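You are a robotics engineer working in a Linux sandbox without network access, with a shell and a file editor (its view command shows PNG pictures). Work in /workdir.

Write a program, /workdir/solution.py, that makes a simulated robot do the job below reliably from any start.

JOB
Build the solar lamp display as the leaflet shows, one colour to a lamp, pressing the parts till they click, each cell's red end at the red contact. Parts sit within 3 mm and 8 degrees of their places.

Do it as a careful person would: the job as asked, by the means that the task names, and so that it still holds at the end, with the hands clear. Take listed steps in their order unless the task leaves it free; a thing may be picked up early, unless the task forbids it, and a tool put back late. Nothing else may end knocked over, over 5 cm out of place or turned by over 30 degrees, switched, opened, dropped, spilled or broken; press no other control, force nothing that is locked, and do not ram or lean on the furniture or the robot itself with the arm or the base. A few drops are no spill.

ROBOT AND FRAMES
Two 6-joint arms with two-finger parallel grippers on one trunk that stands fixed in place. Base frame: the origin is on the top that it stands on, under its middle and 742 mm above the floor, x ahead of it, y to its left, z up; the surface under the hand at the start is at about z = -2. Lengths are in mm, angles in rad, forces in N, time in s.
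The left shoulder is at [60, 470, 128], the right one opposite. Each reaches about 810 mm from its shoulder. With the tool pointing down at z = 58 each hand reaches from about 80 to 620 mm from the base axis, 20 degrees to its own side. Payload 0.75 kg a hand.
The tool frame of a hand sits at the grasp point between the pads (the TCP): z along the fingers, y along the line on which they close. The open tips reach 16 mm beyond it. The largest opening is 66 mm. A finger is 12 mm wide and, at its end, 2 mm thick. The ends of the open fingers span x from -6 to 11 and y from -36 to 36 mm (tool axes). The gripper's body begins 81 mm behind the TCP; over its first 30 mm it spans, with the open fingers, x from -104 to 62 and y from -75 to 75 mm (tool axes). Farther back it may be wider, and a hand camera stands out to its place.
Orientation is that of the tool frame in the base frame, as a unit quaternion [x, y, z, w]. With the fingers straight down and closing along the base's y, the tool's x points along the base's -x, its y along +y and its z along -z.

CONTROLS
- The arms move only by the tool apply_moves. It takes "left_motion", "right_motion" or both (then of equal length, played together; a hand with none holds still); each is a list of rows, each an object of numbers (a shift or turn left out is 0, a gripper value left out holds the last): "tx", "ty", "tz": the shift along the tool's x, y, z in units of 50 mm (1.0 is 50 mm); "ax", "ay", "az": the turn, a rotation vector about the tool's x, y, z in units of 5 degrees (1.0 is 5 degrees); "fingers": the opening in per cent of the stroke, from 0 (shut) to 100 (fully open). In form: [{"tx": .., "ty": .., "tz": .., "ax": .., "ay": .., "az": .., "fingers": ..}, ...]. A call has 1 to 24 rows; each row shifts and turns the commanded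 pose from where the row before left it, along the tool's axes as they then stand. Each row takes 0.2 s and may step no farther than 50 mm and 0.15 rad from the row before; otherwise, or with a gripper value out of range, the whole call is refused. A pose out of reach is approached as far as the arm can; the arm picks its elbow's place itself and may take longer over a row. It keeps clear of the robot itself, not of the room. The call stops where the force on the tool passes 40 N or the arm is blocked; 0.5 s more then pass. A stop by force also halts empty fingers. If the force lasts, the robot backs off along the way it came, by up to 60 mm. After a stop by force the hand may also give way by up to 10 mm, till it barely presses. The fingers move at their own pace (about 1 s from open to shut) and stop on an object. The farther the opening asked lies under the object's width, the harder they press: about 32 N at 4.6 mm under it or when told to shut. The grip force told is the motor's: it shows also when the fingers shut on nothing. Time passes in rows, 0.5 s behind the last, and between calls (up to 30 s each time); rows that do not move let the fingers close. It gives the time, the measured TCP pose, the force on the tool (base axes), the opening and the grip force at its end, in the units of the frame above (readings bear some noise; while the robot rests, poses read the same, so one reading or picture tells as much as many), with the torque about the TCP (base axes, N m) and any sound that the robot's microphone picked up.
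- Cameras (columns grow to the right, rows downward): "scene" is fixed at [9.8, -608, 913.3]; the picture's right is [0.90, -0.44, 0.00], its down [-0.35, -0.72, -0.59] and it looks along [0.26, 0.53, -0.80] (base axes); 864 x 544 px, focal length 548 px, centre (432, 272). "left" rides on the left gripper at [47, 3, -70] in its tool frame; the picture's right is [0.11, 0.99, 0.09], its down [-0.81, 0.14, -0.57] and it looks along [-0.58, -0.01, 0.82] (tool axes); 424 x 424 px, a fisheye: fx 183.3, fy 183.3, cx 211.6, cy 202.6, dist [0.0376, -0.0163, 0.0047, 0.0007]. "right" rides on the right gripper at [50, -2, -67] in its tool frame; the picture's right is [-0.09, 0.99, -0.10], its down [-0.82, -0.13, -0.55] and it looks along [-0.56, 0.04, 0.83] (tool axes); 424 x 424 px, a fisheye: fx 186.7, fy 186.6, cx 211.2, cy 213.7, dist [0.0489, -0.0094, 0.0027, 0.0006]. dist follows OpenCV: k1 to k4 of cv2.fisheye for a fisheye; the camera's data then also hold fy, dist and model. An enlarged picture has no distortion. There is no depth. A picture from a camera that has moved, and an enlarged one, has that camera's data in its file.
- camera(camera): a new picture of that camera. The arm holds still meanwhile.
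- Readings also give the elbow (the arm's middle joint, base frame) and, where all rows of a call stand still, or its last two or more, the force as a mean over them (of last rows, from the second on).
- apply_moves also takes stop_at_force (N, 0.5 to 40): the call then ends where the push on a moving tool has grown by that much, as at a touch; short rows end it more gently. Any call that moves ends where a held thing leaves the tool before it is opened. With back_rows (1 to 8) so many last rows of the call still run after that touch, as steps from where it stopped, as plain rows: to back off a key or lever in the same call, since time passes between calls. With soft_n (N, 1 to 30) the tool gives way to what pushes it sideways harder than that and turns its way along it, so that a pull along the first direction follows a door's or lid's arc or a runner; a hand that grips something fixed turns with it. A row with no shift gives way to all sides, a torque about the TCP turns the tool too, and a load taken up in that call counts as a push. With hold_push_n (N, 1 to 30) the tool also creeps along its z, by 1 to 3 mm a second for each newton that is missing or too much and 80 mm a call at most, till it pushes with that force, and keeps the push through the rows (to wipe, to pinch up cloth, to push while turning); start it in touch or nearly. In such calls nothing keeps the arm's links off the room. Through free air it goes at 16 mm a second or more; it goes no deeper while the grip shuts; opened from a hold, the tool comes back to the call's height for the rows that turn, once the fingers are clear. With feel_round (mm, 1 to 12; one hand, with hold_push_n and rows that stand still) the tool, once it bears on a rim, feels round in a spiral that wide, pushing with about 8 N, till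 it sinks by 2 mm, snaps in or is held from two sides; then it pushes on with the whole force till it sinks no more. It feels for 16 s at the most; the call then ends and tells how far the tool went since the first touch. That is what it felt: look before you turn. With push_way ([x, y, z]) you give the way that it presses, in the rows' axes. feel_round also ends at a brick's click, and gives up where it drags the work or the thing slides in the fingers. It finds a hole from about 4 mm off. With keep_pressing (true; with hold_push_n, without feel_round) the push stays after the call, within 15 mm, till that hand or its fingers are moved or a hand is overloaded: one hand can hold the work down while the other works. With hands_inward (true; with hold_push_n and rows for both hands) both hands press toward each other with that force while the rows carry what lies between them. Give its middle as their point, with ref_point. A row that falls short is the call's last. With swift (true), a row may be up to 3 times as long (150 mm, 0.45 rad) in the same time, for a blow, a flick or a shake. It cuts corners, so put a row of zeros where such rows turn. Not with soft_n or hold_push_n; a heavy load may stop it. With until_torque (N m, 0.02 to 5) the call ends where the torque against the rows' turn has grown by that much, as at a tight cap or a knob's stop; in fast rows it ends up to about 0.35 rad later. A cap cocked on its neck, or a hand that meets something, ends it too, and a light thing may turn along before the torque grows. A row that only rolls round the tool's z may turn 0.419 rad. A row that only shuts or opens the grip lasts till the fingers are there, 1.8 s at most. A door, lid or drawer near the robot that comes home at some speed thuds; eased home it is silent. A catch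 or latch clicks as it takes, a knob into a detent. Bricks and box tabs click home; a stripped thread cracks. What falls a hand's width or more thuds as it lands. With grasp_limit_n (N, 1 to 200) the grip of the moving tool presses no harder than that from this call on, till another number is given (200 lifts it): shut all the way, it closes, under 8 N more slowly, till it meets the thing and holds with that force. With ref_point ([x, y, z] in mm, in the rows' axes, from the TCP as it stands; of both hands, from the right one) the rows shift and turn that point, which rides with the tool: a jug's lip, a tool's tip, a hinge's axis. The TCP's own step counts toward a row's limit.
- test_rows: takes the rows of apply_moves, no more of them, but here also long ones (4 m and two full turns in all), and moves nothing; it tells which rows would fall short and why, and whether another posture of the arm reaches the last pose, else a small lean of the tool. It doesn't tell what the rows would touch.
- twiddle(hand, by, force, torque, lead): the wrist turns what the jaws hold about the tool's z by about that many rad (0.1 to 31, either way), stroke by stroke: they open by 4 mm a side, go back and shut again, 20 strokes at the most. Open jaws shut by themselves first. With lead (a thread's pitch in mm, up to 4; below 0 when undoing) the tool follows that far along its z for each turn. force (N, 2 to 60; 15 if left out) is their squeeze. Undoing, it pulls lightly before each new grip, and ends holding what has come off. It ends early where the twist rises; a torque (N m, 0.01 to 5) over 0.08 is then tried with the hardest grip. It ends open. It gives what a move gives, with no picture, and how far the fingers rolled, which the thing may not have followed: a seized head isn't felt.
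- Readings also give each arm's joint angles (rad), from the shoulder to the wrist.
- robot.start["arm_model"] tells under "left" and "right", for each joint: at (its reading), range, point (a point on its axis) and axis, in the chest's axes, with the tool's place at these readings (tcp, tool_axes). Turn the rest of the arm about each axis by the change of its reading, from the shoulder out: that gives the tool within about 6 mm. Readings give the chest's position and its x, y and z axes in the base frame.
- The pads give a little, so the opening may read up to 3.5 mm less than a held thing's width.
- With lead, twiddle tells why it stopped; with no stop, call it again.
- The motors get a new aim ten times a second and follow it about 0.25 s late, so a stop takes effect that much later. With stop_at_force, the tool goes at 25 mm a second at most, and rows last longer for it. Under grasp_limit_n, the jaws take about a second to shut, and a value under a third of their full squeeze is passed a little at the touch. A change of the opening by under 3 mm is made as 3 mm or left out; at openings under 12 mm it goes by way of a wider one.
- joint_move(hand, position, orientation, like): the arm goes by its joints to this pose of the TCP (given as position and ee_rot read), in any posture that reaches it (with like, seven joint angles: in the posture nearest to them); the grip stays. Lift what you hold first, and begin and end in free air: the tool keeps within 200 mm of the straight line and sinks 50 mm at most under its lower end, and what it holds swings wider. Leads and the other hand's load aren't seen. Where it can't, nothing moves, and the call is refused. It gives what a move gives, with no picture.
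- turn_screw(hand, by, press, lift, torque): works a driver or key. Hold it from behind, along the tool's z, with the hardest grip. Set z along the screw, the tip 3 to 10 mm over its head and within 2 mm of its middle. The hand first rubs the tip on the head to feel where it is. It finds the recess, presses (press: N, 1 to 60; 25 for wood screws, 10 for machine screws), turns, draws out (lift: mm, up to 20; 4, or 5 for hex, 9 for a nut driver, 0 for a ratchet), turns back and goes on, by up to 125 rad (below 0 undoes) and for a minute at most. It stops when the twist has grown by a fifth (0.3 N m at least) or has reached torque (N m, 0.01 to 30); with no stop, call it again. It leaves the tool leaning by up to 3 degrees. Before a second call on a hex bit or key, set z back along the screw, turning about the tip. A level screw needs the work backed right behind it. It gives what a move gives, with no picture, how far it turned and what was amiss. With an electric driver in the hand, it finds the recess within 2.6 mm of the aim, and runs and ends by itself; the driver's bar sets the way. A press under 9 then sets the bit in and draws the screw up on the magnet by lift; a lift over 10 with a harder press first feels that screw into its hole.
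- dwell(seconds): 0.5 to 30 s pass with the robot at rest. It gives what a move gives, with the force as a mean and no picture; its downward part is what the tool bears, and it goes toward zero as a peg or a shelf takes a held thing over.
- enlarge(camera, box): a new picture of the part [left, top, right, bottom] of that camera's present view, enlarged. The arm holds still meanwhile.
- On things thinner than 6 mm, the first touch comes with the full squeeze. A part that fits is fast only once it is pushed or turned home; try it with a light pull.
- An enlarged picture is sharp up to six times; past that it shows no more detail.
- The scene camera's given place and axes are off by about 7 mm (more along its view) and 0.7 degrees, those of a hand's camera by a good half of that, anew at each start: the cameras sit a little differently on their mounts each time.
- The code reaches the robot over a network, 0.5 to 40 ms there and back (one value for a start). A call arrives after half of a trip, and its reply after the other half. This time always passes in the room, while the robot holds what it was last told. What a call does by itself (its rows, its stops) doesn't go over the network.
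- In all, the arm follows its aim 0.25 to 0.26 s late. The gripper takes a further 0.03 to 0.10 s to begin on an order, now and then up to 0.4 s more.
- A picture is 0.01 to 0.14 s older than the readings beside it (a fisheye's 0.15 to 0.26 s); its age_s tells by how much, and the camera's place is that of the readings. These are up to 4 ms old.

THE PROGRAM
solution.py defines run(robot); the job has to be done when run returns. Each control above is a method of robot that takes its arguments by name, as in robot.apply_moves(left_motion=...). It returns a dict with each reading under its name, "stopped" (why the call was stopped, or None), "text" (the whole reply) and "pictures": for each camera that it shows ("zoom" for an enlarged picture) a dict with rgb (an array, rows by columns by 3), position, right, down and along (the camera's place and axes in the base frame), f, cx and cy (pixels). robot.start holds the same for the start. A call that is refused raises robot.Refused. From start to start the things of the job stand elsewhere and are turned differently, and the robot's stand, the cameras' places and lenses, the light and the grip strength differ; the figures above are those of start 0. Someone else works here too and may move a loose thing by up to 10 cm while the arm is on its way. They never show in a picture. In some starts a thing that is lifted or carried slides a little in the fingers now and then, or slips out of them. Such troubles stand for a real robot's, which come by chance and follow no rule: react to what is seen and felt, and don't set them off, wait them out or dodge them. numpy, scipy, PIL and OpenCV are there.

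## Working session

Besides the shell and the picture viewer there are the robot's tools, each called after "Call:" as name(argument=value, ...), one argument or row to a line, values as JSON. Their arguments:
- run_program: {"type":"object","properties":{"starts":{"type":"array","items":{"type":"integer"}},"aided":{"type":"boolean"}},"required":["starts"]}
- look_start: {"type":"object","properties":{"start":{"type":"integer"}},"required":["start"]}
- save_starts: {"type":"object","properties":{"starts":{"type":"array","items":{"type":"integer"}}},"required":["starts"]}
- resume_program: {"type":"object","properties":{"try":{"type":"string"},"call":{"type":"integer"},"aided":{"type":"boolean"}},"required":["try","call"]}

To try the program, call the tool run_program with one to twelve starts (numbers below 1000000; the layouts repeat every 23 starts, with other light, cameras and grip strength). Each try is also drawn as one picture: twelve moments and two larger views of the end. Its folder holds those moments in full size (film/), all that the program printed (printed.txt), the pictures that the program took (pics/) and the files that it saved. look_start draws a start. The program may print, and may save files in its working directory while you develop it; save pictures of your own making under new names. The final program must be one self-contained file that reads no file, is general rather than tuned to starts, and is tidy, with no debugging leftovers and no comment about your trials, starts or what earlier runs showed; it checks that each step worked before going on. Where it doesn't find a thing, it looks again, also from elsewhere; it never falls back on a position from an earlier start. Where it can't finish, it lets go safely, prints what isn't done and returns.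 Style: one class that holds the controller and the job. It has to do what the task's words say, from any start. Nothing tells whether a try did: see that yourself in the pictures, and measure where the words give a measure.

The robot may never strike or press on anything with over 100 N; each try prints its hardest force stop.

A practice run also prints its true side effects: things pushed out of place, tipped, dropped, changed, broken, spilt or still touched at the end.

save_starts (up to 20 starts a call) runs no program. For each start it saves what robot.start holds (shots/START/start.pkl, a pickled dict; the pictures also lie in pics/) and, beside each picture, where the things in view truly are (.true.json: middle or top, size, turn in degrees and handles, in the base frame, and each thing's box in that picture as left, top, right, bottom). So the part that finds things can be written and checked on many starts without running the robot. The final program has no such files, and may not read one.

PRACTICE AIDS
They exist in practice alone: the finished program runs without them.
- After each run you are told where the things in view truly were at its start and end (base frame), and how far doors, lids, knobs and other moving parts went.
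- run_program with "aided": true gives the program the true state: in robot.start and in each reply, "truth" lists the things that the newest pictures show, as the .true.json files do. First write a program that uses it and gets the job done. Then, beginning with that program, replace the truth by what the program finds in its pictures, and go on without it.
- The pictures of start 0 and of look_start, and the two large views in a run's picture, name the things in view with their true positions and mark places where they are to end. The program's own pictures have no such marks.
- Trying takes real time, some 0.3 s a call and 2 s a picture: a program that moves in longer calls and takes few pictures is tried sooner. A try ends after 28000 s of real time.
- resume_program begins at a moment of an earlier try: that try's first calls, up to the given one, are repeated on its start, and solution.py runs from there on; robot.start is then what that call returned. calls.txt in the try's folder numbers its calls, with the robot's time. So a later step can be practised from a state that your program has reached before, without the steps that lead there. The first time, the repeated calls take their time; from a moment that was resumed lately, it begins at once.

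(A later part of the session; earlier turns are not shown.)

Call:
run_program(
  starts=[54,70,73,74,77,78,79,80],
  aided=true,
)

```text
start 54: the program ran to its end; ended at 1247 s after 897 calls; force stops 0; side effects: none; picture: runs/045_start54/film.png
truly, at the start (base frame, mm): lamp display stand middle [268.0, 137.0, 21.0], turned -13.0 degrees; price sign middle [420.0, 333.0, 46.0], turned -5.0 degrees; black lamp spike middle [525.0, 531.0, 4.0], turned 3.0 degrees; black lamp tube middle [466.0, 362.0, 51.0], turned -157.0 degrees; black lamp lens middle [415.0, -218.0, 21.0], turned -34.0 degrees; black lamp head middle [508.0, -134.0, 5.0], turned -122.0 degrees; rechargeable cell middle [262.0, 533.0, -3.0], turned -89.0 degrees; black lamp lid middle [264.0, -475.0, 2.0], turned 110.0 degrees; white lamp spike middle [302.0, 470.0, 4.0], turned -134.0 degrees; white lamp tube middle [635.0, 414.0, 2.0], turned 51.0 degrees; white lamp lens middle [86.0, -87.0, 21.0], turned -160.0 degrees; white lamp head middle [487.0, 37.0, 5.0], turned -30.0 degrees; rechargeable cell middle [188.0, 273.0, -3.0], turned 42.0 degrees; white lamp lid middle [564.0, -194.0, 2.0], turned 142.0 degrees; orange lamp spike middle [480.0, 597.0, 0.0], turned 67.0 degrees; orange lamp tube middle [251.0, 286.0, 2.0], turned -77.0 degrees
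truly, at the end (base frame, mm): lamp display stand middle [268.0, 137.0, 21.0], turned -13.0 degrees; price sign middle [406.0, 105.0, 67.0], turned 167.0 degrees; black lamp tube middle [141.0, 168.0, 110.0], turned -157.0 degrees; black lamp lens middle [141.0, 168.0, 179.0], turned -39.0 degrees; black lamp head middle [141.0, 168.0, 217.0], turned -14.0 degrees; black lamp lid middle [141.0, 168.0, 228.0], turned -13.0 degrees; white lamp tube middle [233.0, 146.0, 101.0], turned 69.0 degrees; white lamp lens middle [233.0, 146.0, 160.0], turned -151.0 degrees; white lamp head middle [233.0, 146.0, 198.0], turned -14.0 degrees; white lamp lid middle [233.0, 146.0, 209.0], turned 167.0 degrees; orange lamp spike middle [325.0, 124.0, 41.0], turned -102.0 degrees; orange lamp tube middle [325.0, 124.0, 91.0], turned 47.0 degrees; orange lamp lens middle [325.0, 124.0, 141.0], turned 26.0 degrees; orange lamp head middle [325.0, 124.0, 180.0], turned -14.0 degrees; orange lamp lid middle [325.0, 124.0, 190.0], turned 167.0 degrees; lamp parts rack middle [407.0, 408.0, 22.0], turned -96.0 degrees
The display is built.

start 70: the program ran to its end; ended at 1353 s after 965 calls; force stops 0; side effects: none; picture: runs/045_start70/film.png
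truly, at the start (base frame, mm): lamp display stand middle [288.0, -109.0, 26.0], turned 124.0 degrees; price sign middle [372.0, 141.0, 48.0], turned 6.0 degrees; black lamp spike middle [333.0, 67.0, 8.0], turned 92.0 degrees; black lamp tube middle [403.0, 173.0, 53.0], turned 157.0 degrees; black lamp lens middle [390.0, -659.0, 26.0], turned 148.0 degrees; black lamp head middle [477.0, -465.0, 12.0], turned -45.0 degrees; rechargeable cell middle [125.0, 355.0, 5.0], turned -35.0 degrees; black lamp lid middle [369.0, -351.0, 9.0], turned -75.0 degrees; white lamp spike middle [482.0, 246.0, 8.0], turned 62.0 degrees; white lamp tube middle [373.0, 404.0, 9.0], turned -49.0 degrees; white lamp lens middle [273.0, -583.0, 26.0], turned -175.0 degrees; white lamp head middle [289.0, -360.0, 12.0], turned -156.0 degrees; rechargeable cell middle [214.0, 254.0, 5.0], turned 69.0 degrees; white lamp lid middle [581.0, -500.0, 9.0], turned 70.0 degrees; orange lamp spike middle [249.0, 356.0, 8.0], turned 126.0 degrees; orange lamp tube middle [198.0, 97.0, 9.0], turned 130.0 degrees
truly, at the end (base frame, mm): lamp display stand middle [288.0, -109.0, 26.0], turned 124.0 degrees; price sign middle [219.0, -4.0, 67.0], turned 124.0 degrees; black lamp lid middle [353.0, -205.0, 209.0], turned -57.0 degrees; white lamp lid middle [306.0, -136.0, 192.0], turned 124.0 degrees; orange lamp spike middle [260.0, -66.0, 43.0], turned 60.0 degrees; orange lamp tube middle [260.0, -66.0, 88.0], turned 46.0 degrees; orange lamp lens middle [260.0, -66.0, 132.0], turned -78.0 degrees; orange lamp head middle [260.0, -66.0, 166.0], turned 124.0 degrees; orange lamp lid middle [260.0, -66.0, 176.0], turned 124.0 degrees
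The display is built.

start 73: the program ran to its end; ended at 1266 s after 893 calls; force stops 0; side effects: none; picture: runs/045_start73/film.png
truly, at the start (base frame, mm): lamp display stand middle [319.0, 8.0, 25.0], turned -88.0 degrees; price sign middle [368.0, 246.0, 49.0], turned 0.0 degrees; black lamp spike middle [473.0, 198.0, 5.0], turned -93.0 degrees; black lamp tube middle [408.0, 302.0, 54.0], turned 145.0 degrees; black lamp lens middle [132.0, -219.0, 25.0], turned -145.0 degrees; black lamp head middle [517.0, -165.0, 10.0], turned 158.0 degrees; rechargeable cell middle [114.0, 322.0, 3.0], turned 17.0 degrees; black lamp lid middle [288.0, -466.0, 7.0], turned 10.0 degrees; white lamp spike middle [474.0, 298.0, 5.0], turned 65.0 degrees; white lamp tube middle [405.0, 492.0, 7.0], turned -50.0 degrees; white lamp lens middle [322.0, -283.0, 25.0], turned -31.0 degrees; white lamp head middle [135.0, -320.0, 10.0], turned 132.0 degrees; rechargeable cell middle [67.0, 248.0, 3.0], turned -115.0 degrees; white lamp lid middle [420.0, -529.0, 7.0], turned -94.0 degrees; orange lamp spike middle [282.0, 482.0, 5.0], turned 8.0 degrees; orange lamp tube middle [455.0, 99.0, 7.0], turned -131.0 degrees
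truly, at the end (base frame, mm): lamp display stand middle [319.0, 8.0, 25.0], turned -88.0 degrees; price sign middle [326.0, -128.0, 69.0], turned -88.0 degrees; black lamp tube middle [314.0, 134.0, 111.0], turned 129.0 degrees; black lamp lens middle [314.0, 134.0, 177.0], turned -28.0 degrees; black lamp head middle [314.0, 134.0, 213.0], turned -88.0 degrees; rechargeable cell middle [318.0, 43.0, 205.0], turned -87.0 degrees; black lamp lid middle [314.0, 134.0, 224.0], turned -88.0 degrees; white lamp tube middle [318.0, 43.0, 102.0], turned 180.0 degrees; white lamp lens middle [318.0, 43.0, 158.0], turned 60.0 degrees; white lamp head middle [318.0, 43.0, 195.0], turned -88.0 degrees; rechargeable cell middle [322.0, -47.0, 188.0], turned -88.0 degrees; white lamp lid middle [318.0, 43.0, 206.0], turned 92.0 degrees; orange lamp spike middle [322.0, -47.0, 44.0], turned -162.0 degrees; orange lamp tube middle [322.0, -47.0, 93.0], turned -175.0 degrees; orange lamp lens middle [322.0, -47.0, 140.0], turned 120.0 degrees; orange lamp head middle [322.0, -47.0, 177.0], turned -88.0 degrees
The display is built.

start 74: the program ran to its end; ended at 1223 s after 923 calls; force stops 0; side effects: none; picture: runs/045_start74/film.png
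truly, at the start (base frame, mm): lamp display stand middle [348.0, 32.0, 22.0], turned -171.0 degrees; price sign middle [373.0, 233.0, 45.0], turned -3.0 degrees; black lamp spike middle [456.0, 417.0, 8.0], turned -23.0 degrees; black lamp tube middle [389.0, 273.0, 50.0], turned -124.0 degrees; black lamp lens middle [199.0, -436.0, 22.0], turned 166.0 degrees; black lamp head middle [347.0, -290.0, 7.0], turned -121.0 degrees; rechargeable cell middle [159.0, 316.0, 0.0], turned -1.0 degrees; black lamp lid middle [98.0, -106.0, 4.0], turned -67.0 degrees; white lamp spike middle [508.0, 282.0, 3.0], turned 44.0 degrees; white lamp tube middle [603.0, 305.0, 4.0], turned -124.0 degrees; white lamp lens middle [481.0, -165.0, 22.0], turned 37.0 degrees; white lamp head middle [166.0, -289.0, 7.0], turned 100.0 degrees; rechargeable cell middle [97.0, 194.0, 0.0], turned -50.0 degrees; white lamp lid middle [234.0, -240.0, 4.0], turned 152.0 degrees; orange lamp spike middle [420.0, 163.0, 3.0], turned 52.0 degrees; orange lamp tube middle [79.0, 285.0, 4.0], turned -118.0 degrees
truly, at the end (base frame, mm): lamp display stand middle [348.0, 32.0, 22.0], turned -171.0 degrees; price sign middle [216.0, 11.0, 65.0], turned 9.0 degrees; black lamp tube middle [469.0, 52.0, 106.0], turned -93.0 degrees; black lamp lens middle [469.0, 52.0, 170.0], turned 84.0 degrees; black lamp head middle [469.0, 52.0, 206.0], turned -171.0 degrees; black lamp lid middle [469.0, 52.0, 217.0], turned -171.0 degrees; white lamp tube middle [382.0, 37.0, 97.0], turned 56.0 degrees; white lamp lens middle [382.0, 37.0, 152.0], turned 84.0 degrees; white lamp head middle [382.0, 37.0, 189.0], turned -171.0 degrees; white lamp lid middle [382.0, 37.0, 199.0], turned 10.0 degrees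; orange lamp spike middle [294.0, 23.0, 41.0], turned 72.0 degrees; orange lamp tube middle [294.0, 23.0, 88.0], turned 57.0 degrees; orange lamp lens middle [294.0, 23.0, 135.0], turned -119.0 degrees; orange lamp head middle [294.0, 23.0, 171.0], turned -171.0 degrees; orange lamp lid middle [294.0, 23.0, 181.0], turned -171.0 degrees; lamp parts rack middle [357.0, 326.0, 23.0], turned -93.0 degrees
Trying again: the orange spike has slid in the fingers.
Trying again: the black lens did not go into its seat.
Trying again: the black head has slid in the fingers.
The display is built.

start 77: the program ran to its end; ended at 1341 s after 941 calls; force stops 0; side effects: none; picture: runs/045_start77/film.png
truly, at the start (base frame, mm): lamp display stand middle [268.0, 137.0, 21.0], turned -13.0 degrees; price sign middle [420.0, 333.0, 46.0], turned -5.0 degrees; black lamp tube middle [466.0, 362.0, 51.0], turned -157.0 degrees; black lamp lens middle [415.0, -218.0, 21.0], turned -34.0 degrees; black lamp head middle [508.0, -134.0, 5.0], turned -122.0 degrees; rechargeable cell middle [262.0, 533.0, -3.0], turned -89.0 degrees; black lamp lid middle [264.0, -475.0, 2.0], turned 110.0 degrees; white lamp spike middle [302.0, 470.0, 4.0], turned -134.0 degrees; white lamp tube middle [635.0, 414.0, 2.0], turned 51.0 degrees; white lamp lens middle [86.0, -87.0, 21.0], turned -160.0 degrees; white lamp head middle [487.0, 37.0, 5.0], turned -30.0 degrees; rechargeable cell middle [188.0, 273.0, -3.0], turned 42.0 degrees; white lamp lid middle [564.0, -194.0, 2.0], turned 142.0 degrees; orange lamp spike middle [480.0, 597.0, 0.0], turned 67.0 degrees; orange lamp tube middle [251.0, 286.0, 2.0], turned -77.0 degrees; orange lamp lens middle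 [490.0, -314.0, 21.0], turned 67.0 degrees
truly, at the end (base frame, mm): lamp display stand middle [268.0, 137.0, 21.0], turned -13.0 degrees; price sign middle [407.0, 104.0, 67.0], turned 167.0 degrees; black lamp tube middle [141.0, 168.0, 110.0], turned -156.0 degrees; black lamp lens middle [141.0, 168.0, 179.0], turned -36.0 degrees; black lamp head middle [141.0, 168.0, 217.0], turned -14.0 degrees; black lamp lid middle [141.0, 168.0, 228.0], turned -13.0 degrees; white lamp tube middle [233.0, 146.0, 101.0], turned 71.0 degrees; white lamp lens middle [233.0, 146.0, 160.0], turned -149.0 degrees; white lamp head middle [233.0, 146.0, 198.0], turned -13.0 degrees; white lamp lid middle [233.0, 146.0, 209.0], turned 167.0 degrees; orange lamp spike middle [325.0, 124.0, 41.0], turned -99.0 degrees; orange lamp tube middle [325.0, 124.0, 91.0], turned 46.0 degrees; orange lamp lens middle [325.0, 124.0, 141.0], turned 153.0 degrees; orange lamp head middle [325.0, 124.0, 180.0], turned -13.0 degrees; orange lamp lid middle [325.0, 124.0, 190.0], turned 167.0 degrees; lamp parts rack middle [408.0, 408.0, 22.0], turned -96.0 degrees
Trying again: the orange lens is not where it was.
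The display is built.

start 78: the program ran to its end; ended at 1302 s after 928 calls; force stops 0; side effects: none; picture: runs/045_start78/film.png
truly, at the start (base frame, mm): lamp display stand middle [321.0, -6.0, 28.0], turned -96.0 degrees; price sign middle [428.0, 227.0, 51.0], turned -2.0 degrees; black lamp spike middle [370.0, 472.0, 9.0], turned 100.0 degrees; black lamp tube middle [465.0, 302.0, 56.0], turned 91.0 degrees; black lamp lens middle [103.0, -319.0, 28.0], turned 37.0 degrees; black lamp head middle [477.0, -341.0, 14.0], turned 155.0 degrees; rechargeable cell middle [322.0, 469.0, 7.0], turned 164.0 degrees; black lamp lid middle [257.0, -556.0, 11.0], turned -133.0 degrees; white lamp spike middle [195.0, 149.0, 9.0], turned 177.0 degrees; white lamp tube middle [105.0, 184.0, 11.0], turned 62.0 degrees; white lamp lens middle [474.0, -99.0, 28.0], turned -165.0 degrees; white lamp head middle [152.0, -183.0, 14.0], turned -120.0 degrees; rechargeable cell middle [274.0, 323.0, 7.0], turned 101.0 degrees; white lamp lid middle [407.0, -486.0, 11.0], turned -92.0 degrees; orange lamp spike middle [207.0, 368.0, 9.0], turned 121.0 degrees; orange lamp tube middle [407.0, 450.0, 11.0], turned 4.0 degrees
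truly, at the end (base frame, mm): lamp display stand middle [321.0, -6.0, 28.0], turned -96.0 degrees; price sign middle [308.0, -136.0, 70.0], turned -96.0 degrees; black lamp tube middle [334.0, 114.0, 110.0], turned 66.0 degrees; black lamp lens middle [334.0, 114.0, 173.0], turned 150.0 degrees; black lamp head middle [334.0, 114.0, 208.0], turned -96.0 degrees; black lamp lid middle [334.0, 114.0, 218.0], turned 84.0 degrees; white lamp tube middle [325.0, 27.0, 102.0], turned 174.0 degrees; white lamp lens middle [325.0, 27.0, 156.0], turned -175.0 degrees; white lamp head middle [325.0, 27.0, 191.0], turned -96.0 degrees; rechargeable cell middle [325.0, 27.0, 200.0], turned -96.0 degrees; white lamp lid middle [325.0, 27.0, 201.0], turned 84.0 degrees; orange lamp spike middle [316.0, -59.0, 46.0], turned 174.0 degrees; orange lamp tube middle [316.0, -59.0, 93.0], turned 61.0 degrees; orange lamp lens middle [316.0, -59.0, 138.0], turned -56.0 degrees; orange lamp head middle [316.0, -59.0, 174.0], turned -96.0 degrees; rechargeable cell middle [334.0, 114.0, 217.0], turned -96.0 degrees
Trying again: the orange tube cannot be taken as it seems to lie.
The display is built.

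start 79: the program ran to its end; ended at 1356 s after 968 calls; force stops 0; side effects: none; picture: runs/045_start79/film.png
truly, at the start (base frame, mm): lamp display stand middle [318.0, 67.0, 25.0], turned -89.0 degrees; price sign middle [382.0, 333.0, 47.0], turned -4.0 degrees; black lamp spike middle [295.0, 582.0, 7.0], turned -24.0 degrees; black lamp tube middle [423.0, 385.0, 52.0], turned -94.0 degrees; black lamp lens middle [599.0, -228.0, 25.0], turned -8.0 degrees; black lamp head middle [322.0, -415.0, 12.0], turned -143.0 degrees; rechargeable cell middle [373.0, 597.0, 5.0], turned -61.0 degrees; black lamp lid middle [277.0, -227.0, 9.0], turned -135.0 degrees; white lamp spike middle [483.0, 411.0, 9.0], turned 80.0 degrees; white lamp tube middle [563.0, 245.0, 8.0], turned -101.0 degrees; white lamp lens middle [481.0, -403.0, 25.0], turned 142.0 degrees; white lamp head middle [435.0, 139.0, 12.0], turned 80.0 degrees; rechargeable cell middle [410.0, 440.0, 12.0], turned 58.0 degrees; white lamp lid middle [97.0, -256.0, 9.0], turned 177.0 degrees; orange lamp spike middle [477.0, 264.0, 7.0], turned -35.0 degrees; orange lamp tube middle [201.0, 223.0, 8.0], turned 75.0 degrees
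truly, at the end (base frame, mm): lamp display stand middle [318.0, 67.0, 25.0], turned -89.0 degrees; price sign middle [320.0, -58.0, 66.0], turned -89.0 degrees; black lamp spike middle [316.0, 182.0, 43.0], turned -115.0 degrees; black lamp tube middle [316.0, 182.0, 104.0], turned -128.0 degrees; black lamp lens middle [316.0, 182.0, 164.0], turned 88.0 degrees; black lamp head middle [316.0, 182.0, 198.0], turned -89.0 degrees; black lamp lid middle [316.0, 182.0, 208.0], turned -89.0 degrees; white lamp spike middle [317.0, 99.0, 43.0], turned -13.0 degrees; white lamp tube middle [317.0, 99.0, 96.0], turned -146.0 degrees; white lamp lens middle [317.0, 99.0, 148.0], turned -131.0 degrees; white lamp head middle [317.0, 99.0, 181.0], turned -89.0 degrees; rechargeable cell middle [316.0, 182.0, 207.0], turned -90.0 degrees; white lamp lid middle [317.0, 99.0, 191.0], turned -89.0 degrees; orange lamp spike middle [319.0, 16.0, 43.0], turned 177.0 degrees; orange lamp tube middle [319.0, 16.0, 87.0], turned 41.0 degrees; orange lamp lens middle [319.0, 16.0, 131.0], turned -36.0 degrees
Trying again: the white head has slid in the fingers.
Trying again: the price sign did not go into its seat.
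The display is built.

start 80: the program ran to its end; ended at 1416 s after 983 calls; force stops 0; side effects: none; picture: runs/045_start80/film.png
truly, at the start (base frame, mm): lamp display stand middle [305.0, -135.0, 22.0], turned -90.0 degrees; price sign middle [388.0, 137.0, 46.0], turned -6.0 degrees; black lamp spike middle [593.0, 118.0, 3.0], turned -177.0 degrees; black lamp tube middle [434.0, 187.0, 51.0], turned 0.0 degrees; black lamp lens middle [139.0, -618.0, 22.0], turned 154.0 degrees; black lamp head middle [280.0, -538.0, 8.0], turned 146.0 degrees; rechargeable cell middle [344.0, 380.0, 0.0], turned 116.0 degrees; black lamp lid middle [419.0, -177.0, 5.0], turned -175.0 degrees; white lamp spike middle [451.0, 402.0, 3.0], turned 114.0 degrees; white lamp tube middle [551.0, 192.0, 4.0], turned -24.0 degrees; white lamp lens middle [464.0, -595.0, 22.0], turned 81.0 degrees; white lamp head middle [206.0, -58.0, 8.0], turned 87.0 degrees; rechargeable cell middle [151.0, 329.0, 0.0], turned -166.0 degrees; white lamp lid middle [471.0, -263.0, 5.0], turned 38.0 degrees; orange lamp spike middle [535.0, 278.0, 3.0], turned 136.0 degrees; orange lamp tube middle [531.0, -122.0, 4.0], turned 8.0 degrees
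truly, at the end (base frame, mm): lamp display stand middle [305.0, -135.0, 22.0], turned -90.0 degrees; price sign middle [305.0, -268.0, 65.0], turned -91.0 degrees; black lamp tube middle [306.0, -11.0, 106.0], turned -16.0 degrees; black lamp lens middle [306.0, -11.0, 171.0], turned -10.0 degrees; black lamp head middle [306.0, -11.0, 207.0], turned -90.0 degrees; rechargeable cell middle [306.0, -11.0, 216.0], turned -90.0 degrees; black lamp lid middle [306.0, -11.0, 217.0], turned 90.0 degrees; white lamp tube middle [305.0, -100.0, 97.0], turned -11.0 degrees; white lamp lens middle [305.0, -100.0, 153.0], turned 113.0 degrees; white lamp head middle [305.0, -100.0, 189.0], turned -91.0 degrees; rechargeable cell middle [305.0, -100.0, 198.0], turned -90.0 degrees; white lamp lid middle [305.0, -100.0, 199.0], turned -90.0 degrees; orange lamp spike middle [305.0, -189.0, 41.0], turned 147.0 degrees; orange lamp tube middle [305.0, -189.0, 88.0], turned 179.0 degrees; orange lamp lens middle [305.0, -189.0, 135.0], turned -100.0 degrees; orange lamp head middle [305.0, -189.0, 171.0], turned -90.0 degrees
The display is built.
```

```bash
cd /workdir && cmp solution.py /tmp/final_045.py && wc -l solution.py && grep -n "open(\|pickle\|np.save\|imwrite\|#D" solution.py | head; sed -n 1,60p solution.py
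```

```text
1940 solution.py
"""Builds the solar lamp display with two arms.

Every thing on the table has a small solid model. Its pose is found by laying the model's
edges on the edges of a picture. Lengths are in mm, angles in rad, poses are 4 x 4 matrices.
"""
import contextlib
import itertools
from types import SimpleNamespace as Record

import cv2
import numpy as np
from scipy import ndimage
from scipy.optimize import least_squares
from scipy.spatial import ConvexHull
from scipy.spatial.transform import Rotation

DEG = np.pi / 180
X, Y, Z = np.eye(3)


# ---------------------------------------------------------------- poses

def turn(vector):
    pose = np.eye(4)
    pose[:3, :3] = cv2.Rodrigues(np.asarray(vector, float))[0]
    return pose


def shift(vector):
    pose = np.eye(4)
    pose[:3, 3] = vector
    return pose


def inverse(pose):
    result = np.eye(4)
    result[:3, :3] = pose[:3, :3].T
    result[:3, 3] = -pose[:3, :3].T @ pose[:3, 3]
    return result


def carry(pose, points):
    return np.asarray(points, float) @ pose[:3, :3].T + pose[:3, 3]


def turn_of(pose):
    return Rotation.from_matrix(pose[:3, :3]).as_rotvec()


def turn_about(point, vector):
    return shift(point) @ turn(vector) @ shift(-np.asarray(point))


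def length(vectors):
    return np.linalg.norm(vectors, axis=-1)


def unit(vectors):
    return vectors / (length(vectors)[..., None] + 1e-12)
```

Call:
run_program(
  starts=[12,13,14,15,16,17],
)

```text
start 12: the program ran to its end; ended at 1422 s after 1016 calls; force stops 0; side effects: none; picture: runs/046_start12/film.png
truly, at the start (base frame, mm): lamp display stand middle [251.0, -114.0, 28.0], turned -85.0 degrees; price sign middle [418.0, 169.0, 51.0], turned -1.0 degrees; black lamp spike middle [325.0, 203.0, 16.0], turned -49.0 degrees; black lamp tube middle [439.0, 234.0, 56.0], turned -175.0 degrees; black lamp lens middle [497.0, -362.0, 28.0], turned 90.0 degrees; black lamp head middle [296.0, -525.0, 13.0], turned -93.0 degrees; rechargeable cell middle [92.0, 320.0, 6.0], turned -166.0 degrees; black lamp lid middle [500.0, -523.0, 10.0], turned 10.0 degrees; white lamp spike middle [538.0, 87.0, 9.0], turned 25.0 degrees; white lamp tube middle [326.0, 164.0, 18.0], turned -32.0 degrees; white lamp lens middle [420.0, -362.0, 28.0], turned -140.0 degrees; white lamp head middle [391.0, -477.0, 13.0], turned -153.0 degrees; rechargeable cell middle [99.0, 194.0, 6.0], turned 103.0 degrees; white lamp lid middle [497.0, -116.0, 10.0], turned 38.0 degrees; orange lamp spike middle [476.0, 151.0, 15.0], turned -91.0 degrees; orange lamp tube middle [456.0, 59.0, 10.0], turned 124.0 degrees
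truly, at the end (base frame, mm): lamp display stand middle [251.0, -114.0, 28.0], turned -85.0 degrees; price sign middle [262.0, -246.0, 71.0], turned -86.0 degrees; black lamp tube middle [241.0, 8.0, 112.0], turned 159.0 degrees; black lamp lens middle [241.0, 8.0, 176.0], turned 167.0 degrees; black lamp head middle [241.0, 8.0, 212.0], turned -86.0 degrees; rechargeable cell middle [241.0, 8.0, 221.0], turned -86.0 degrees; black lamp lid middle [241.0, 8.0, 222.0], turned -85.0 degrees; white lamp tube middle [248.0, -80.0, 103.0], turned 63.0 degrees; white lamp lens middle [248.0, -80.0, 158.0], turned -141.0 degrees; white lamp head middle [248.0, -80.0, 194.0], turned -86.0 degrees; rechargeable cell middle [248.0, -80.0, 203.0], turned -85.0 degrees; white lamp lid middle [248.0, -80.0, 204.0], turned 94.0 degrees; orange lamp spike middle [255.0, -168.0, 47.0], turned 147.0 degrees; orange lamp tube middle [255.0, -168.0, 94.0], turned 170.0 degrees; orange lamp lens middle [255.0, -168.0, 140.0], turned 72.0 degrees; orange lamp head middle [255.0, -168.0, 176.0], turned -86.0 degrees
Trying again: the orange cell has slid in the fingers.
The display is built.

start 13: the program ran to its end; ended at 298 s after 128 calls; force stops 0; side effects: none; picture: runs/046_start13/film.png
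truly, at the start (base frame, mm): lamp display stand middle [325.0, -8.0, 23.0], turned -87.0 degrees; price sign middle [436.0, 213.0, 46.0], turned 7.0 degrees; black lamp spike middle [556.0, 231.0, 5.0], turned 86.0 degrees; black lamp tube middle [482.0, 266.0, 51.0], turned -153.0 degrees; black lamp lens middle [444.0, -561.0, 23.0], turned 9.0 degrees; black lamp head middle [198.0, -74.0, 10.0], turned 172.0 degrees; rechargeable cell middle [343.0, 330.0, 10.0], turned 71.0 degrees; black lamp lid middle [598.0, -505.0, 7.0], turned -15.0 degrees; white lamp spike middle [220.0, 443.0, 5.0], turned 61.0 degrees; white lamp tube middle [424.0, 122.0, 7.0], turned -106.0 degrees; white lamp lens middle [246.0, -356.0, 23.0], turned 28.0 degrees; white lamp head middle [431.0, -158.0, 10.0], turned -76.0 degrees; rechargeable cell middle [355.0, 223.0, 10.0], turned -72.0 degrees; white lamp lid middle [285.0, -534.0, 7.0], turned 158.0 degrees; orange lamp spike middle [214.0, 148.0, 5.0], turned 151.0 degrees; orange lamp tube middle [383.0, 524.0, 7.0], turned 136.0 degrees
truly, at the end (base frame, mm): lamp display stand middle [325.0, -8.0, 23.0], turned -87.0 degrees; price sign middle [436.0, 213.0, 46.0], turned 7.0 degrees; black lamp spike middle [556.0, 231.0, 5.0], turned 86.0 degrees; black lamp tube middle [482.0, 266.0, 51.0], turned -153.0 degrees; black lamp lens middle [444.0, -561.0, 23.0], turned 9.0 degrees; black lamp head middle [198.0, -74.0, 10.0], turned 172.0 degrees; rechargeable cell middle [343.0, 330.0, 10.0], turned 71.0 degrees; black lamp lid middle [598.0, -505.0, 7.0], turned -15.0 degrees; white lamp spike middle [220.0, 443.0, 5.0], turned 61.0 degrees; white lamp tube middle [424.0, 122.0, 7.0], turned -106.0 degrees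; white lamp lens middle [246.0, -356.0, 23.0], turned 28.0 degrees; white lamp head middle [431.0, -158.0, 10.0], turned -76.0 degrees; rechargeable cell middle [355.0, 223.0, 10.0], turned -72.0 degrees; white lamp lid middle [285.0, -534.0, 7.0], turned 158.0 degrees; orange lamp spike middle [214.0, 148.0, 5.0], turned 151.0 degrees; orange lamp tube middle [383.0, 524.0, 7.0], turned 136.0 degrees
Trying again: the leaflet could not be read.
Trying again: the leaflet could not be read.
Stopping: the leaflet could not be read.
Not done: the whole display.

start 14: the program ran to its end; ended at 1479 s after 1030 calls; force stops 0; side effects: none; picture: runs/046_start14/film.png
truly, at the start (base frame, mm): lamp display stand middle [306.0, -47.0, 24.0], turned -7.0 degrees; price sign middle [401.0, 202.0, 50.0], turned 12.0 degrees; black lamp spike middle [534.0, 239.0, 3.0], turned -122.0 degrees; black lamp tube middle [439.0, 256.0, 56.0], turned -49.0 degrees; black lamp lens middle [418.0, -169.0, 24.0], turned 22.0 degrees; black lamp head middle [437.0, -458.0, 9.0], turned 32.0 degrees; rechargeable cell middle [326.0, 385.0, 9.0], turned 77.0 degrees; black lamp lid middle [108.0, -188.0, 5.0], turned -3.0 degrees; white lamp spike middle [221.0, 132.0, 3.0], turned -179.0 degrees; white lamp tube middle [276.0, 262.0, 12.0], turned -131.0 degrees; white lamp lens middle [324.0, -595.0, 24.0], turned -163.0 degrees; white lamp head middle [318.0, -331.0, 9.0], turned -171.0 degrees; rechargeable cell middle [337.0, 252.0, 9.0], turned 68.0 degrees; white lamp lid middle [523.0, -490.0, 5.0], turned -112.0 degrees; orange lamp spike middle [338.0, 188.0, 12.0], turned 165.0 degrees; orange lamp tube middle [607.0, 142.0, 5.0], turned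 82.0 degrees
truly, at the end (base frame, mm): lamp display stand middle [306.0, -47.0, 24.0], turned -7.0 degrees; price sign middle [402.0, 201.0, 50.0], turned 13.0 degrees; black lamp tube middle [172.0, -31.0, 117.0], turned -55.0 degrees; black lamp lens middle [172.0, -31.0, 187.0], turned 23.0 degrees; black lamp head middle [172.0, -31.0, 227.0], turned -7.0 degrees; rechargeable cell middle [268.0, -42.0, 219.0], turned -7.0 degrees; black lamp lid middle [108.0, -188.0, 5.0], turned -3.0 degrees; white lamp spike middle [268.0, -42.0, 45.0], turned -157.0 degrees; white lamp tube middle [268.0, -42.0, 107.0], turned 54.0 degrees; white lamp lens middle [268.0, -42.0, 168.0], turned -142.0 degrees; white lamp head middle [268.0, -42.0, 207.0], turned -7.0 degrees; rechargeable cell middle [338.0, 251.0, 9.0], turned 68.0 degrees; white lamp lid middle [523.0, -490.0, 5.0], turned -112.0 degrees; orange lamp spike middle [365.0, -54.0, 45.0], turned 79.0 degrees; orange lamp tube middle [365.0, -54.0, 97.0], turned 75.0 degrees; orange lamp lens middle [365.0, -54.0, 148.0], turned -171.0 degrees
Trying again: the leaflet could not be read.
Trying again: the black cell cannot be taken as it seems to lie.
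Trying again: the black cell cannot be taken as it seems to lie.
Trying again: the black cell cannot be taken as it seems to lie.
Trying again: the black cell cannot be taken as it seems to lie.
Trying again: the black cell cannot be taken as it seems to lie.
Trying again: the black cell cannot be taken as it seems to lie.
Trying again: the black cell cannot be taken as it seems to lie.
Trying again: the black cell cannot be taken as it seems to lie.
Trying again: the black cell cannot be taken as it seems to lie.
Trying again: the black cell cannot be taken as it seems to lie.
Trying again: the black cell cannot be taken as it seems to lie.
Trying again: the black cell cannot be taken as it seems to lie.
Trying again: the black cell cannot be taken as it seems to lie.
Trying again: the black cell cannot be taken as it seems to lie.
Trying again: the black cell cannot be taken as it seems to lie.
Trying again: the black cell cannot be taken as it seems to lie.
Trying again: the black cell cannot be taken as it seems to lie.
Trying again: the black cell cannot be taken as it seems to lie.
Trying again: the black cell cannot be taken as it seems to lie.
Trying again: the black cell cannot be taken as it seems to lie.
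Stopping: the black cell could not be seated.
Not done: black cell, orange lid, white lid, black lid, price sign.

start 15: the program ran to its end; ended at 1371 s after 968 calls; force stops 0; side effects: none; picture: runs/046_start15/film.png
truly, at the start (base frame, mm): lamp display stand middle [306.0, 144.0, 25.0], turned -84.0 degrees; price sign middle [347.0, 380.0, 50.0], turned 3.0 degrees; black lamp spike middle [195.0, 534.0, 5.0], turned -133.0 degrees; black lamp tube middle [384.0, 439.0, 55.0], turned -51.0 degrees; black lamp lens middle [375.0, -222.0, 25.0], turned 77.0 degrees; black lamp head middle [345.0, -107.0, 10.0], turned -94.0 degrees; rechargeable cell middle [111.0, 629.0, 2.0], turned -42.0 degrees; black lamp lid middle [190.0, -121.0, 7.0], turned -22.0 degrees; white lamp spike middle [162.0, 168.0, 5.0], turned -130.0 degrees; white lamp tube middle [39.0, 325.0, 7.0], turned 167.0 degrees; white lamp lens middle [450.0, 4.0, 25.0], turned 157.0 degrees; white lamp head middle [568.0, -245.0, 10.0], turned 110.0 degrees; rechargeable cell middle [187.0, 375.0, 2.0], turned 149.0 degrees; white lamp lid middle [162.0, 25.0, 7.0], turned 105.0 degrees; orange lamp spike middle [419.0, 612.0, 5.0], turned 69.0 degrees; orange lamp tube middle [421.0, 227.0, 7.0], turned -2.0 degrees
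truly, at the end (base frame, mm): lamp display stand middle [306.0, 144.0, 25.0], turned -84.0 degrees; price sign middle [320.0, 7.0, 70.0], turned 96.0 degrees; black lamp tube middle [292.0, 271.0, 113.0], turned -84.0 degrees; black lamp lens middle [292.0, 271.0, 179.0], turned 169.0 degrees; black lamp lid middle [292.0, 271.0, 227.0], turned 96.0 degrees; white lamp lid middle [302.0, 179.0, 209.0], turned 96.0 degrees; orange lamp spike middle [311.0, 88.0, 45.0], turned -3.0 degrees; orange lamp tube middle [311.0, 88.0, 94.0], turned -158.0 degrees; orange lamp lens middle [311.0, 88.0, 142.0], turned 4.0 degrees; orange lamp head middle [311.0, 88.0, 180.0], turned -84.0 degrees; orange lamp lid middle [311.0, 88.0, 190.0], turned -84.0 degrees; lamp parts rack middle [320.0, 473.0, 26.0], turned -87.0 degrees
Trying again: the left hand met something.
Trying again: the left hand met something.
Trying again: the white tube has slid in the fingers.
Trying again: the orange lid has slid in the fingers.
The display is built.

start 16: the program ran to its end; ended at 1344 s after 944 calls; force stops 0; side effects: none; picture: runs/046_start16/film.png
truly, at the start (base frame, mm): lamp display stand middle [305.0, -60.0, 23.0], turned -80.0 degrees; price sign middle [319.0, 210.0, 45.0], turned 3.0 degrees; black lamp spike middle [419.0, 102.0, 5.0], turned 124.0 degrees; black lamp tube middle [330.0, 259.0, 50.0], turned 135.0 degrees; black lamp lens middle [665.0, -387.0, 23.0], turned -161.0 degrees; black lamp head middle [428.0, -70.0, 9.0], turned 104.0 degrees; rechargeable cell middle [309.0, 450.0, 2.0], turned -116.0 degrees; black lamp lid middle [474.0, -394.0, 6.0], turned -143.0 degrees; white lamp spike middle [175.0, 248.0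, 5.0], turned 117.0 degrees; white lamp tube middle [467.0, 428.0, 6.0], turned 85.0 degrees; white lamp lens middle [459.0, -265.0, 23.0], turned 115.0 degrees; white lamp head middle [443.0, -163.0, 9.0], turned -74.0 degrees; rechargeable cell middle [236.0, 345.0, 9.0], turned -91.0 degrees; white lamp lid middle [219.0, -342.0, 6.0], turned -47.0 degrees; orange lamp spike middle [395.0, 154.0, 4.0], turned -44.0 degrees; orange lamp tube middle [435.0, 7.0, 6.0], turned 106.0 degrees
truly, at the end (base frame, mm): lamp display stand middle [305.0, -60.0, 23.0], turned -80.0 degrees; price sign middle [327.0, -186.0, 64.0], turned -80.0 degrees; black lamp tube middle [284.0, 56.0, 104.0], turned 136.0 degrees; black lamp lens middle [284.0, 56.0, 166.0], turned -90.0 degrees; black lamp head middle [284.0, 56.0, 200.0], turned -80.0 degrees; rechargeable cell middle [314.0, -112.0, 175.0], turned -81.0 degrees; black lamp lid middle [284.0, 56.0, 210.0], turned 100.0 degrees; white lamp tube middle [299.0, -28.0, 95.0], turned 176.0 degrees; white lamp lens middle [299.0, -28.0, 149.0], turned -158.0 degrees; white lamp head middle [299.0, -28.0, 183.0], turned -79.0 degrees; rechargeable cell middle [284.0, 56.0, 209.0], turned -80.0 degrees; white lamp lid middle [299.0, -28.0, 193.0], turned 100.0 degrees; orange lamp spike middle [314.0, -112.0, 41.0], turned 165.0 degrees; orange lamp tube middle [314.0, -112.0, 87.0], turned 161.0 degrees; orange lamp lens middle [314.0, -112.0, 131.0], turned -158.0 degrees; orange lamp head middle [314.0, -112.0, 166.0], turned -80.0 degrees
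The display is built.

start 17: the program ran to its end; ended at 1385 s after 958 calls; force stops 0; side effects: none; picture: runs/046_start17/film.png
truly, at the start (base frame, mm): lamp display stand middle [230.0, 123.0, 26.0], turned 151.0 degrees; price sign middle [325.0, 333.0, 50.0], turned 0.0 degrees; black lamp spike middle [460.0, 223.0, 7.0], turned 111.0 degrees; black lamp tube middle [353.0, 363.0, 55.0], turned -89.0 degrees; black lamp lens middle [149.0, -323.0, 26.0], turned 155.0 degrees; black lamp head middle [239.0, -318.0, 12.0], turned 114.0 degrees; rechargeable cell middle [382.0, 558.0, 4.0], turned 128.0 degrees; black lamp lid middle [409.0, -31.0, 9.0], turned 90.0 degrees; white lamp spike middle [261.0, 387.0, 15.0], turned -32.0 degrees; white lamp tube middle [244.0, 336.0, 16.0], turned 65.0 degrees; white lamp lens middle [172.0, -34.0, 26.0], turned -8.0 degrees; white lamp head middle [378.0, -136.0, 12.0], turned -35.0 degrees; rechargeable cell middle [242.0, 448.0, 12.0], turned 88.0 degrees; white lamp lid middle [429.0, -440.0, 9.0], turned -131.0 degrees; orange lamp spike middle [241.0, 527.0, 15.0], turned 39.0 degrees; orange lamp tube middle [428.0, 313.0, 8.0], turned -81.0 degrees
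truly, at the end (base frame, mm): lamp display stand middle [230.0, 123.0, 26.0], turned 151.0 degrees; price sign middle [114.0, 187.0, 69.0], turned -28.0 degrees; black lamp spike middle [338.0, 65.0, 45.0], turned 65.0 degrees; black lamp tube middle [338.0, 65.0, 110.0], turned -88.0 degrees; black lamp lens middle [338.0, 65.0, 174.0], turned 52.0 degrees; black lamp head middle [338.0, 65.0, 210.0], turned 151.0 degrees; black lamp lid middle [338.0, 65.0, 220.0], turned -29.0 degrees; white lamp tube middle [260.0, 107.0, 101.0], turned 48.0 degrees; white lamp lens middle [260.0, 107.0, 156.0], turned 4.0 degrees; white lamp head middle [260.0, 107.0, 193.0], turned 151.0 degrees; white lamp lid middle [260.0, 107.0, 203.0], turned 151.0 degrees; orange lamp spike middle [182.0, 149.0, 45.0], turned 34.0 degrees; orange lamp tube middle [182.0, 149.0, 92.0], turned 35.0 degrees; orange lamp lens middle [182.0, 149.0, 139.0], turned 75.0 degrees; orange lamp head middle [182.0, 149.0, 175.0], turned 152.0 degrees; orange lamp lid middle [182.0, 149.0, 185.0], turned 152.0 degrees
Trying again: the white spike cannot be taken as it seems to lie.
Trying again: the white spike cannot be taken as it seems to lie.
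Trying again: the white spike cannot be taken as it seems to lie.
Trying again: the white spike cannot be taken as it seems to lie.
Trying again: the white spike cannot be taken as it seems to lie.
Trying again: the white spike cannot be taken as it seems to lie.
Trying again: the white spike cannot be taken as it seems to lie.
The display is built.
```

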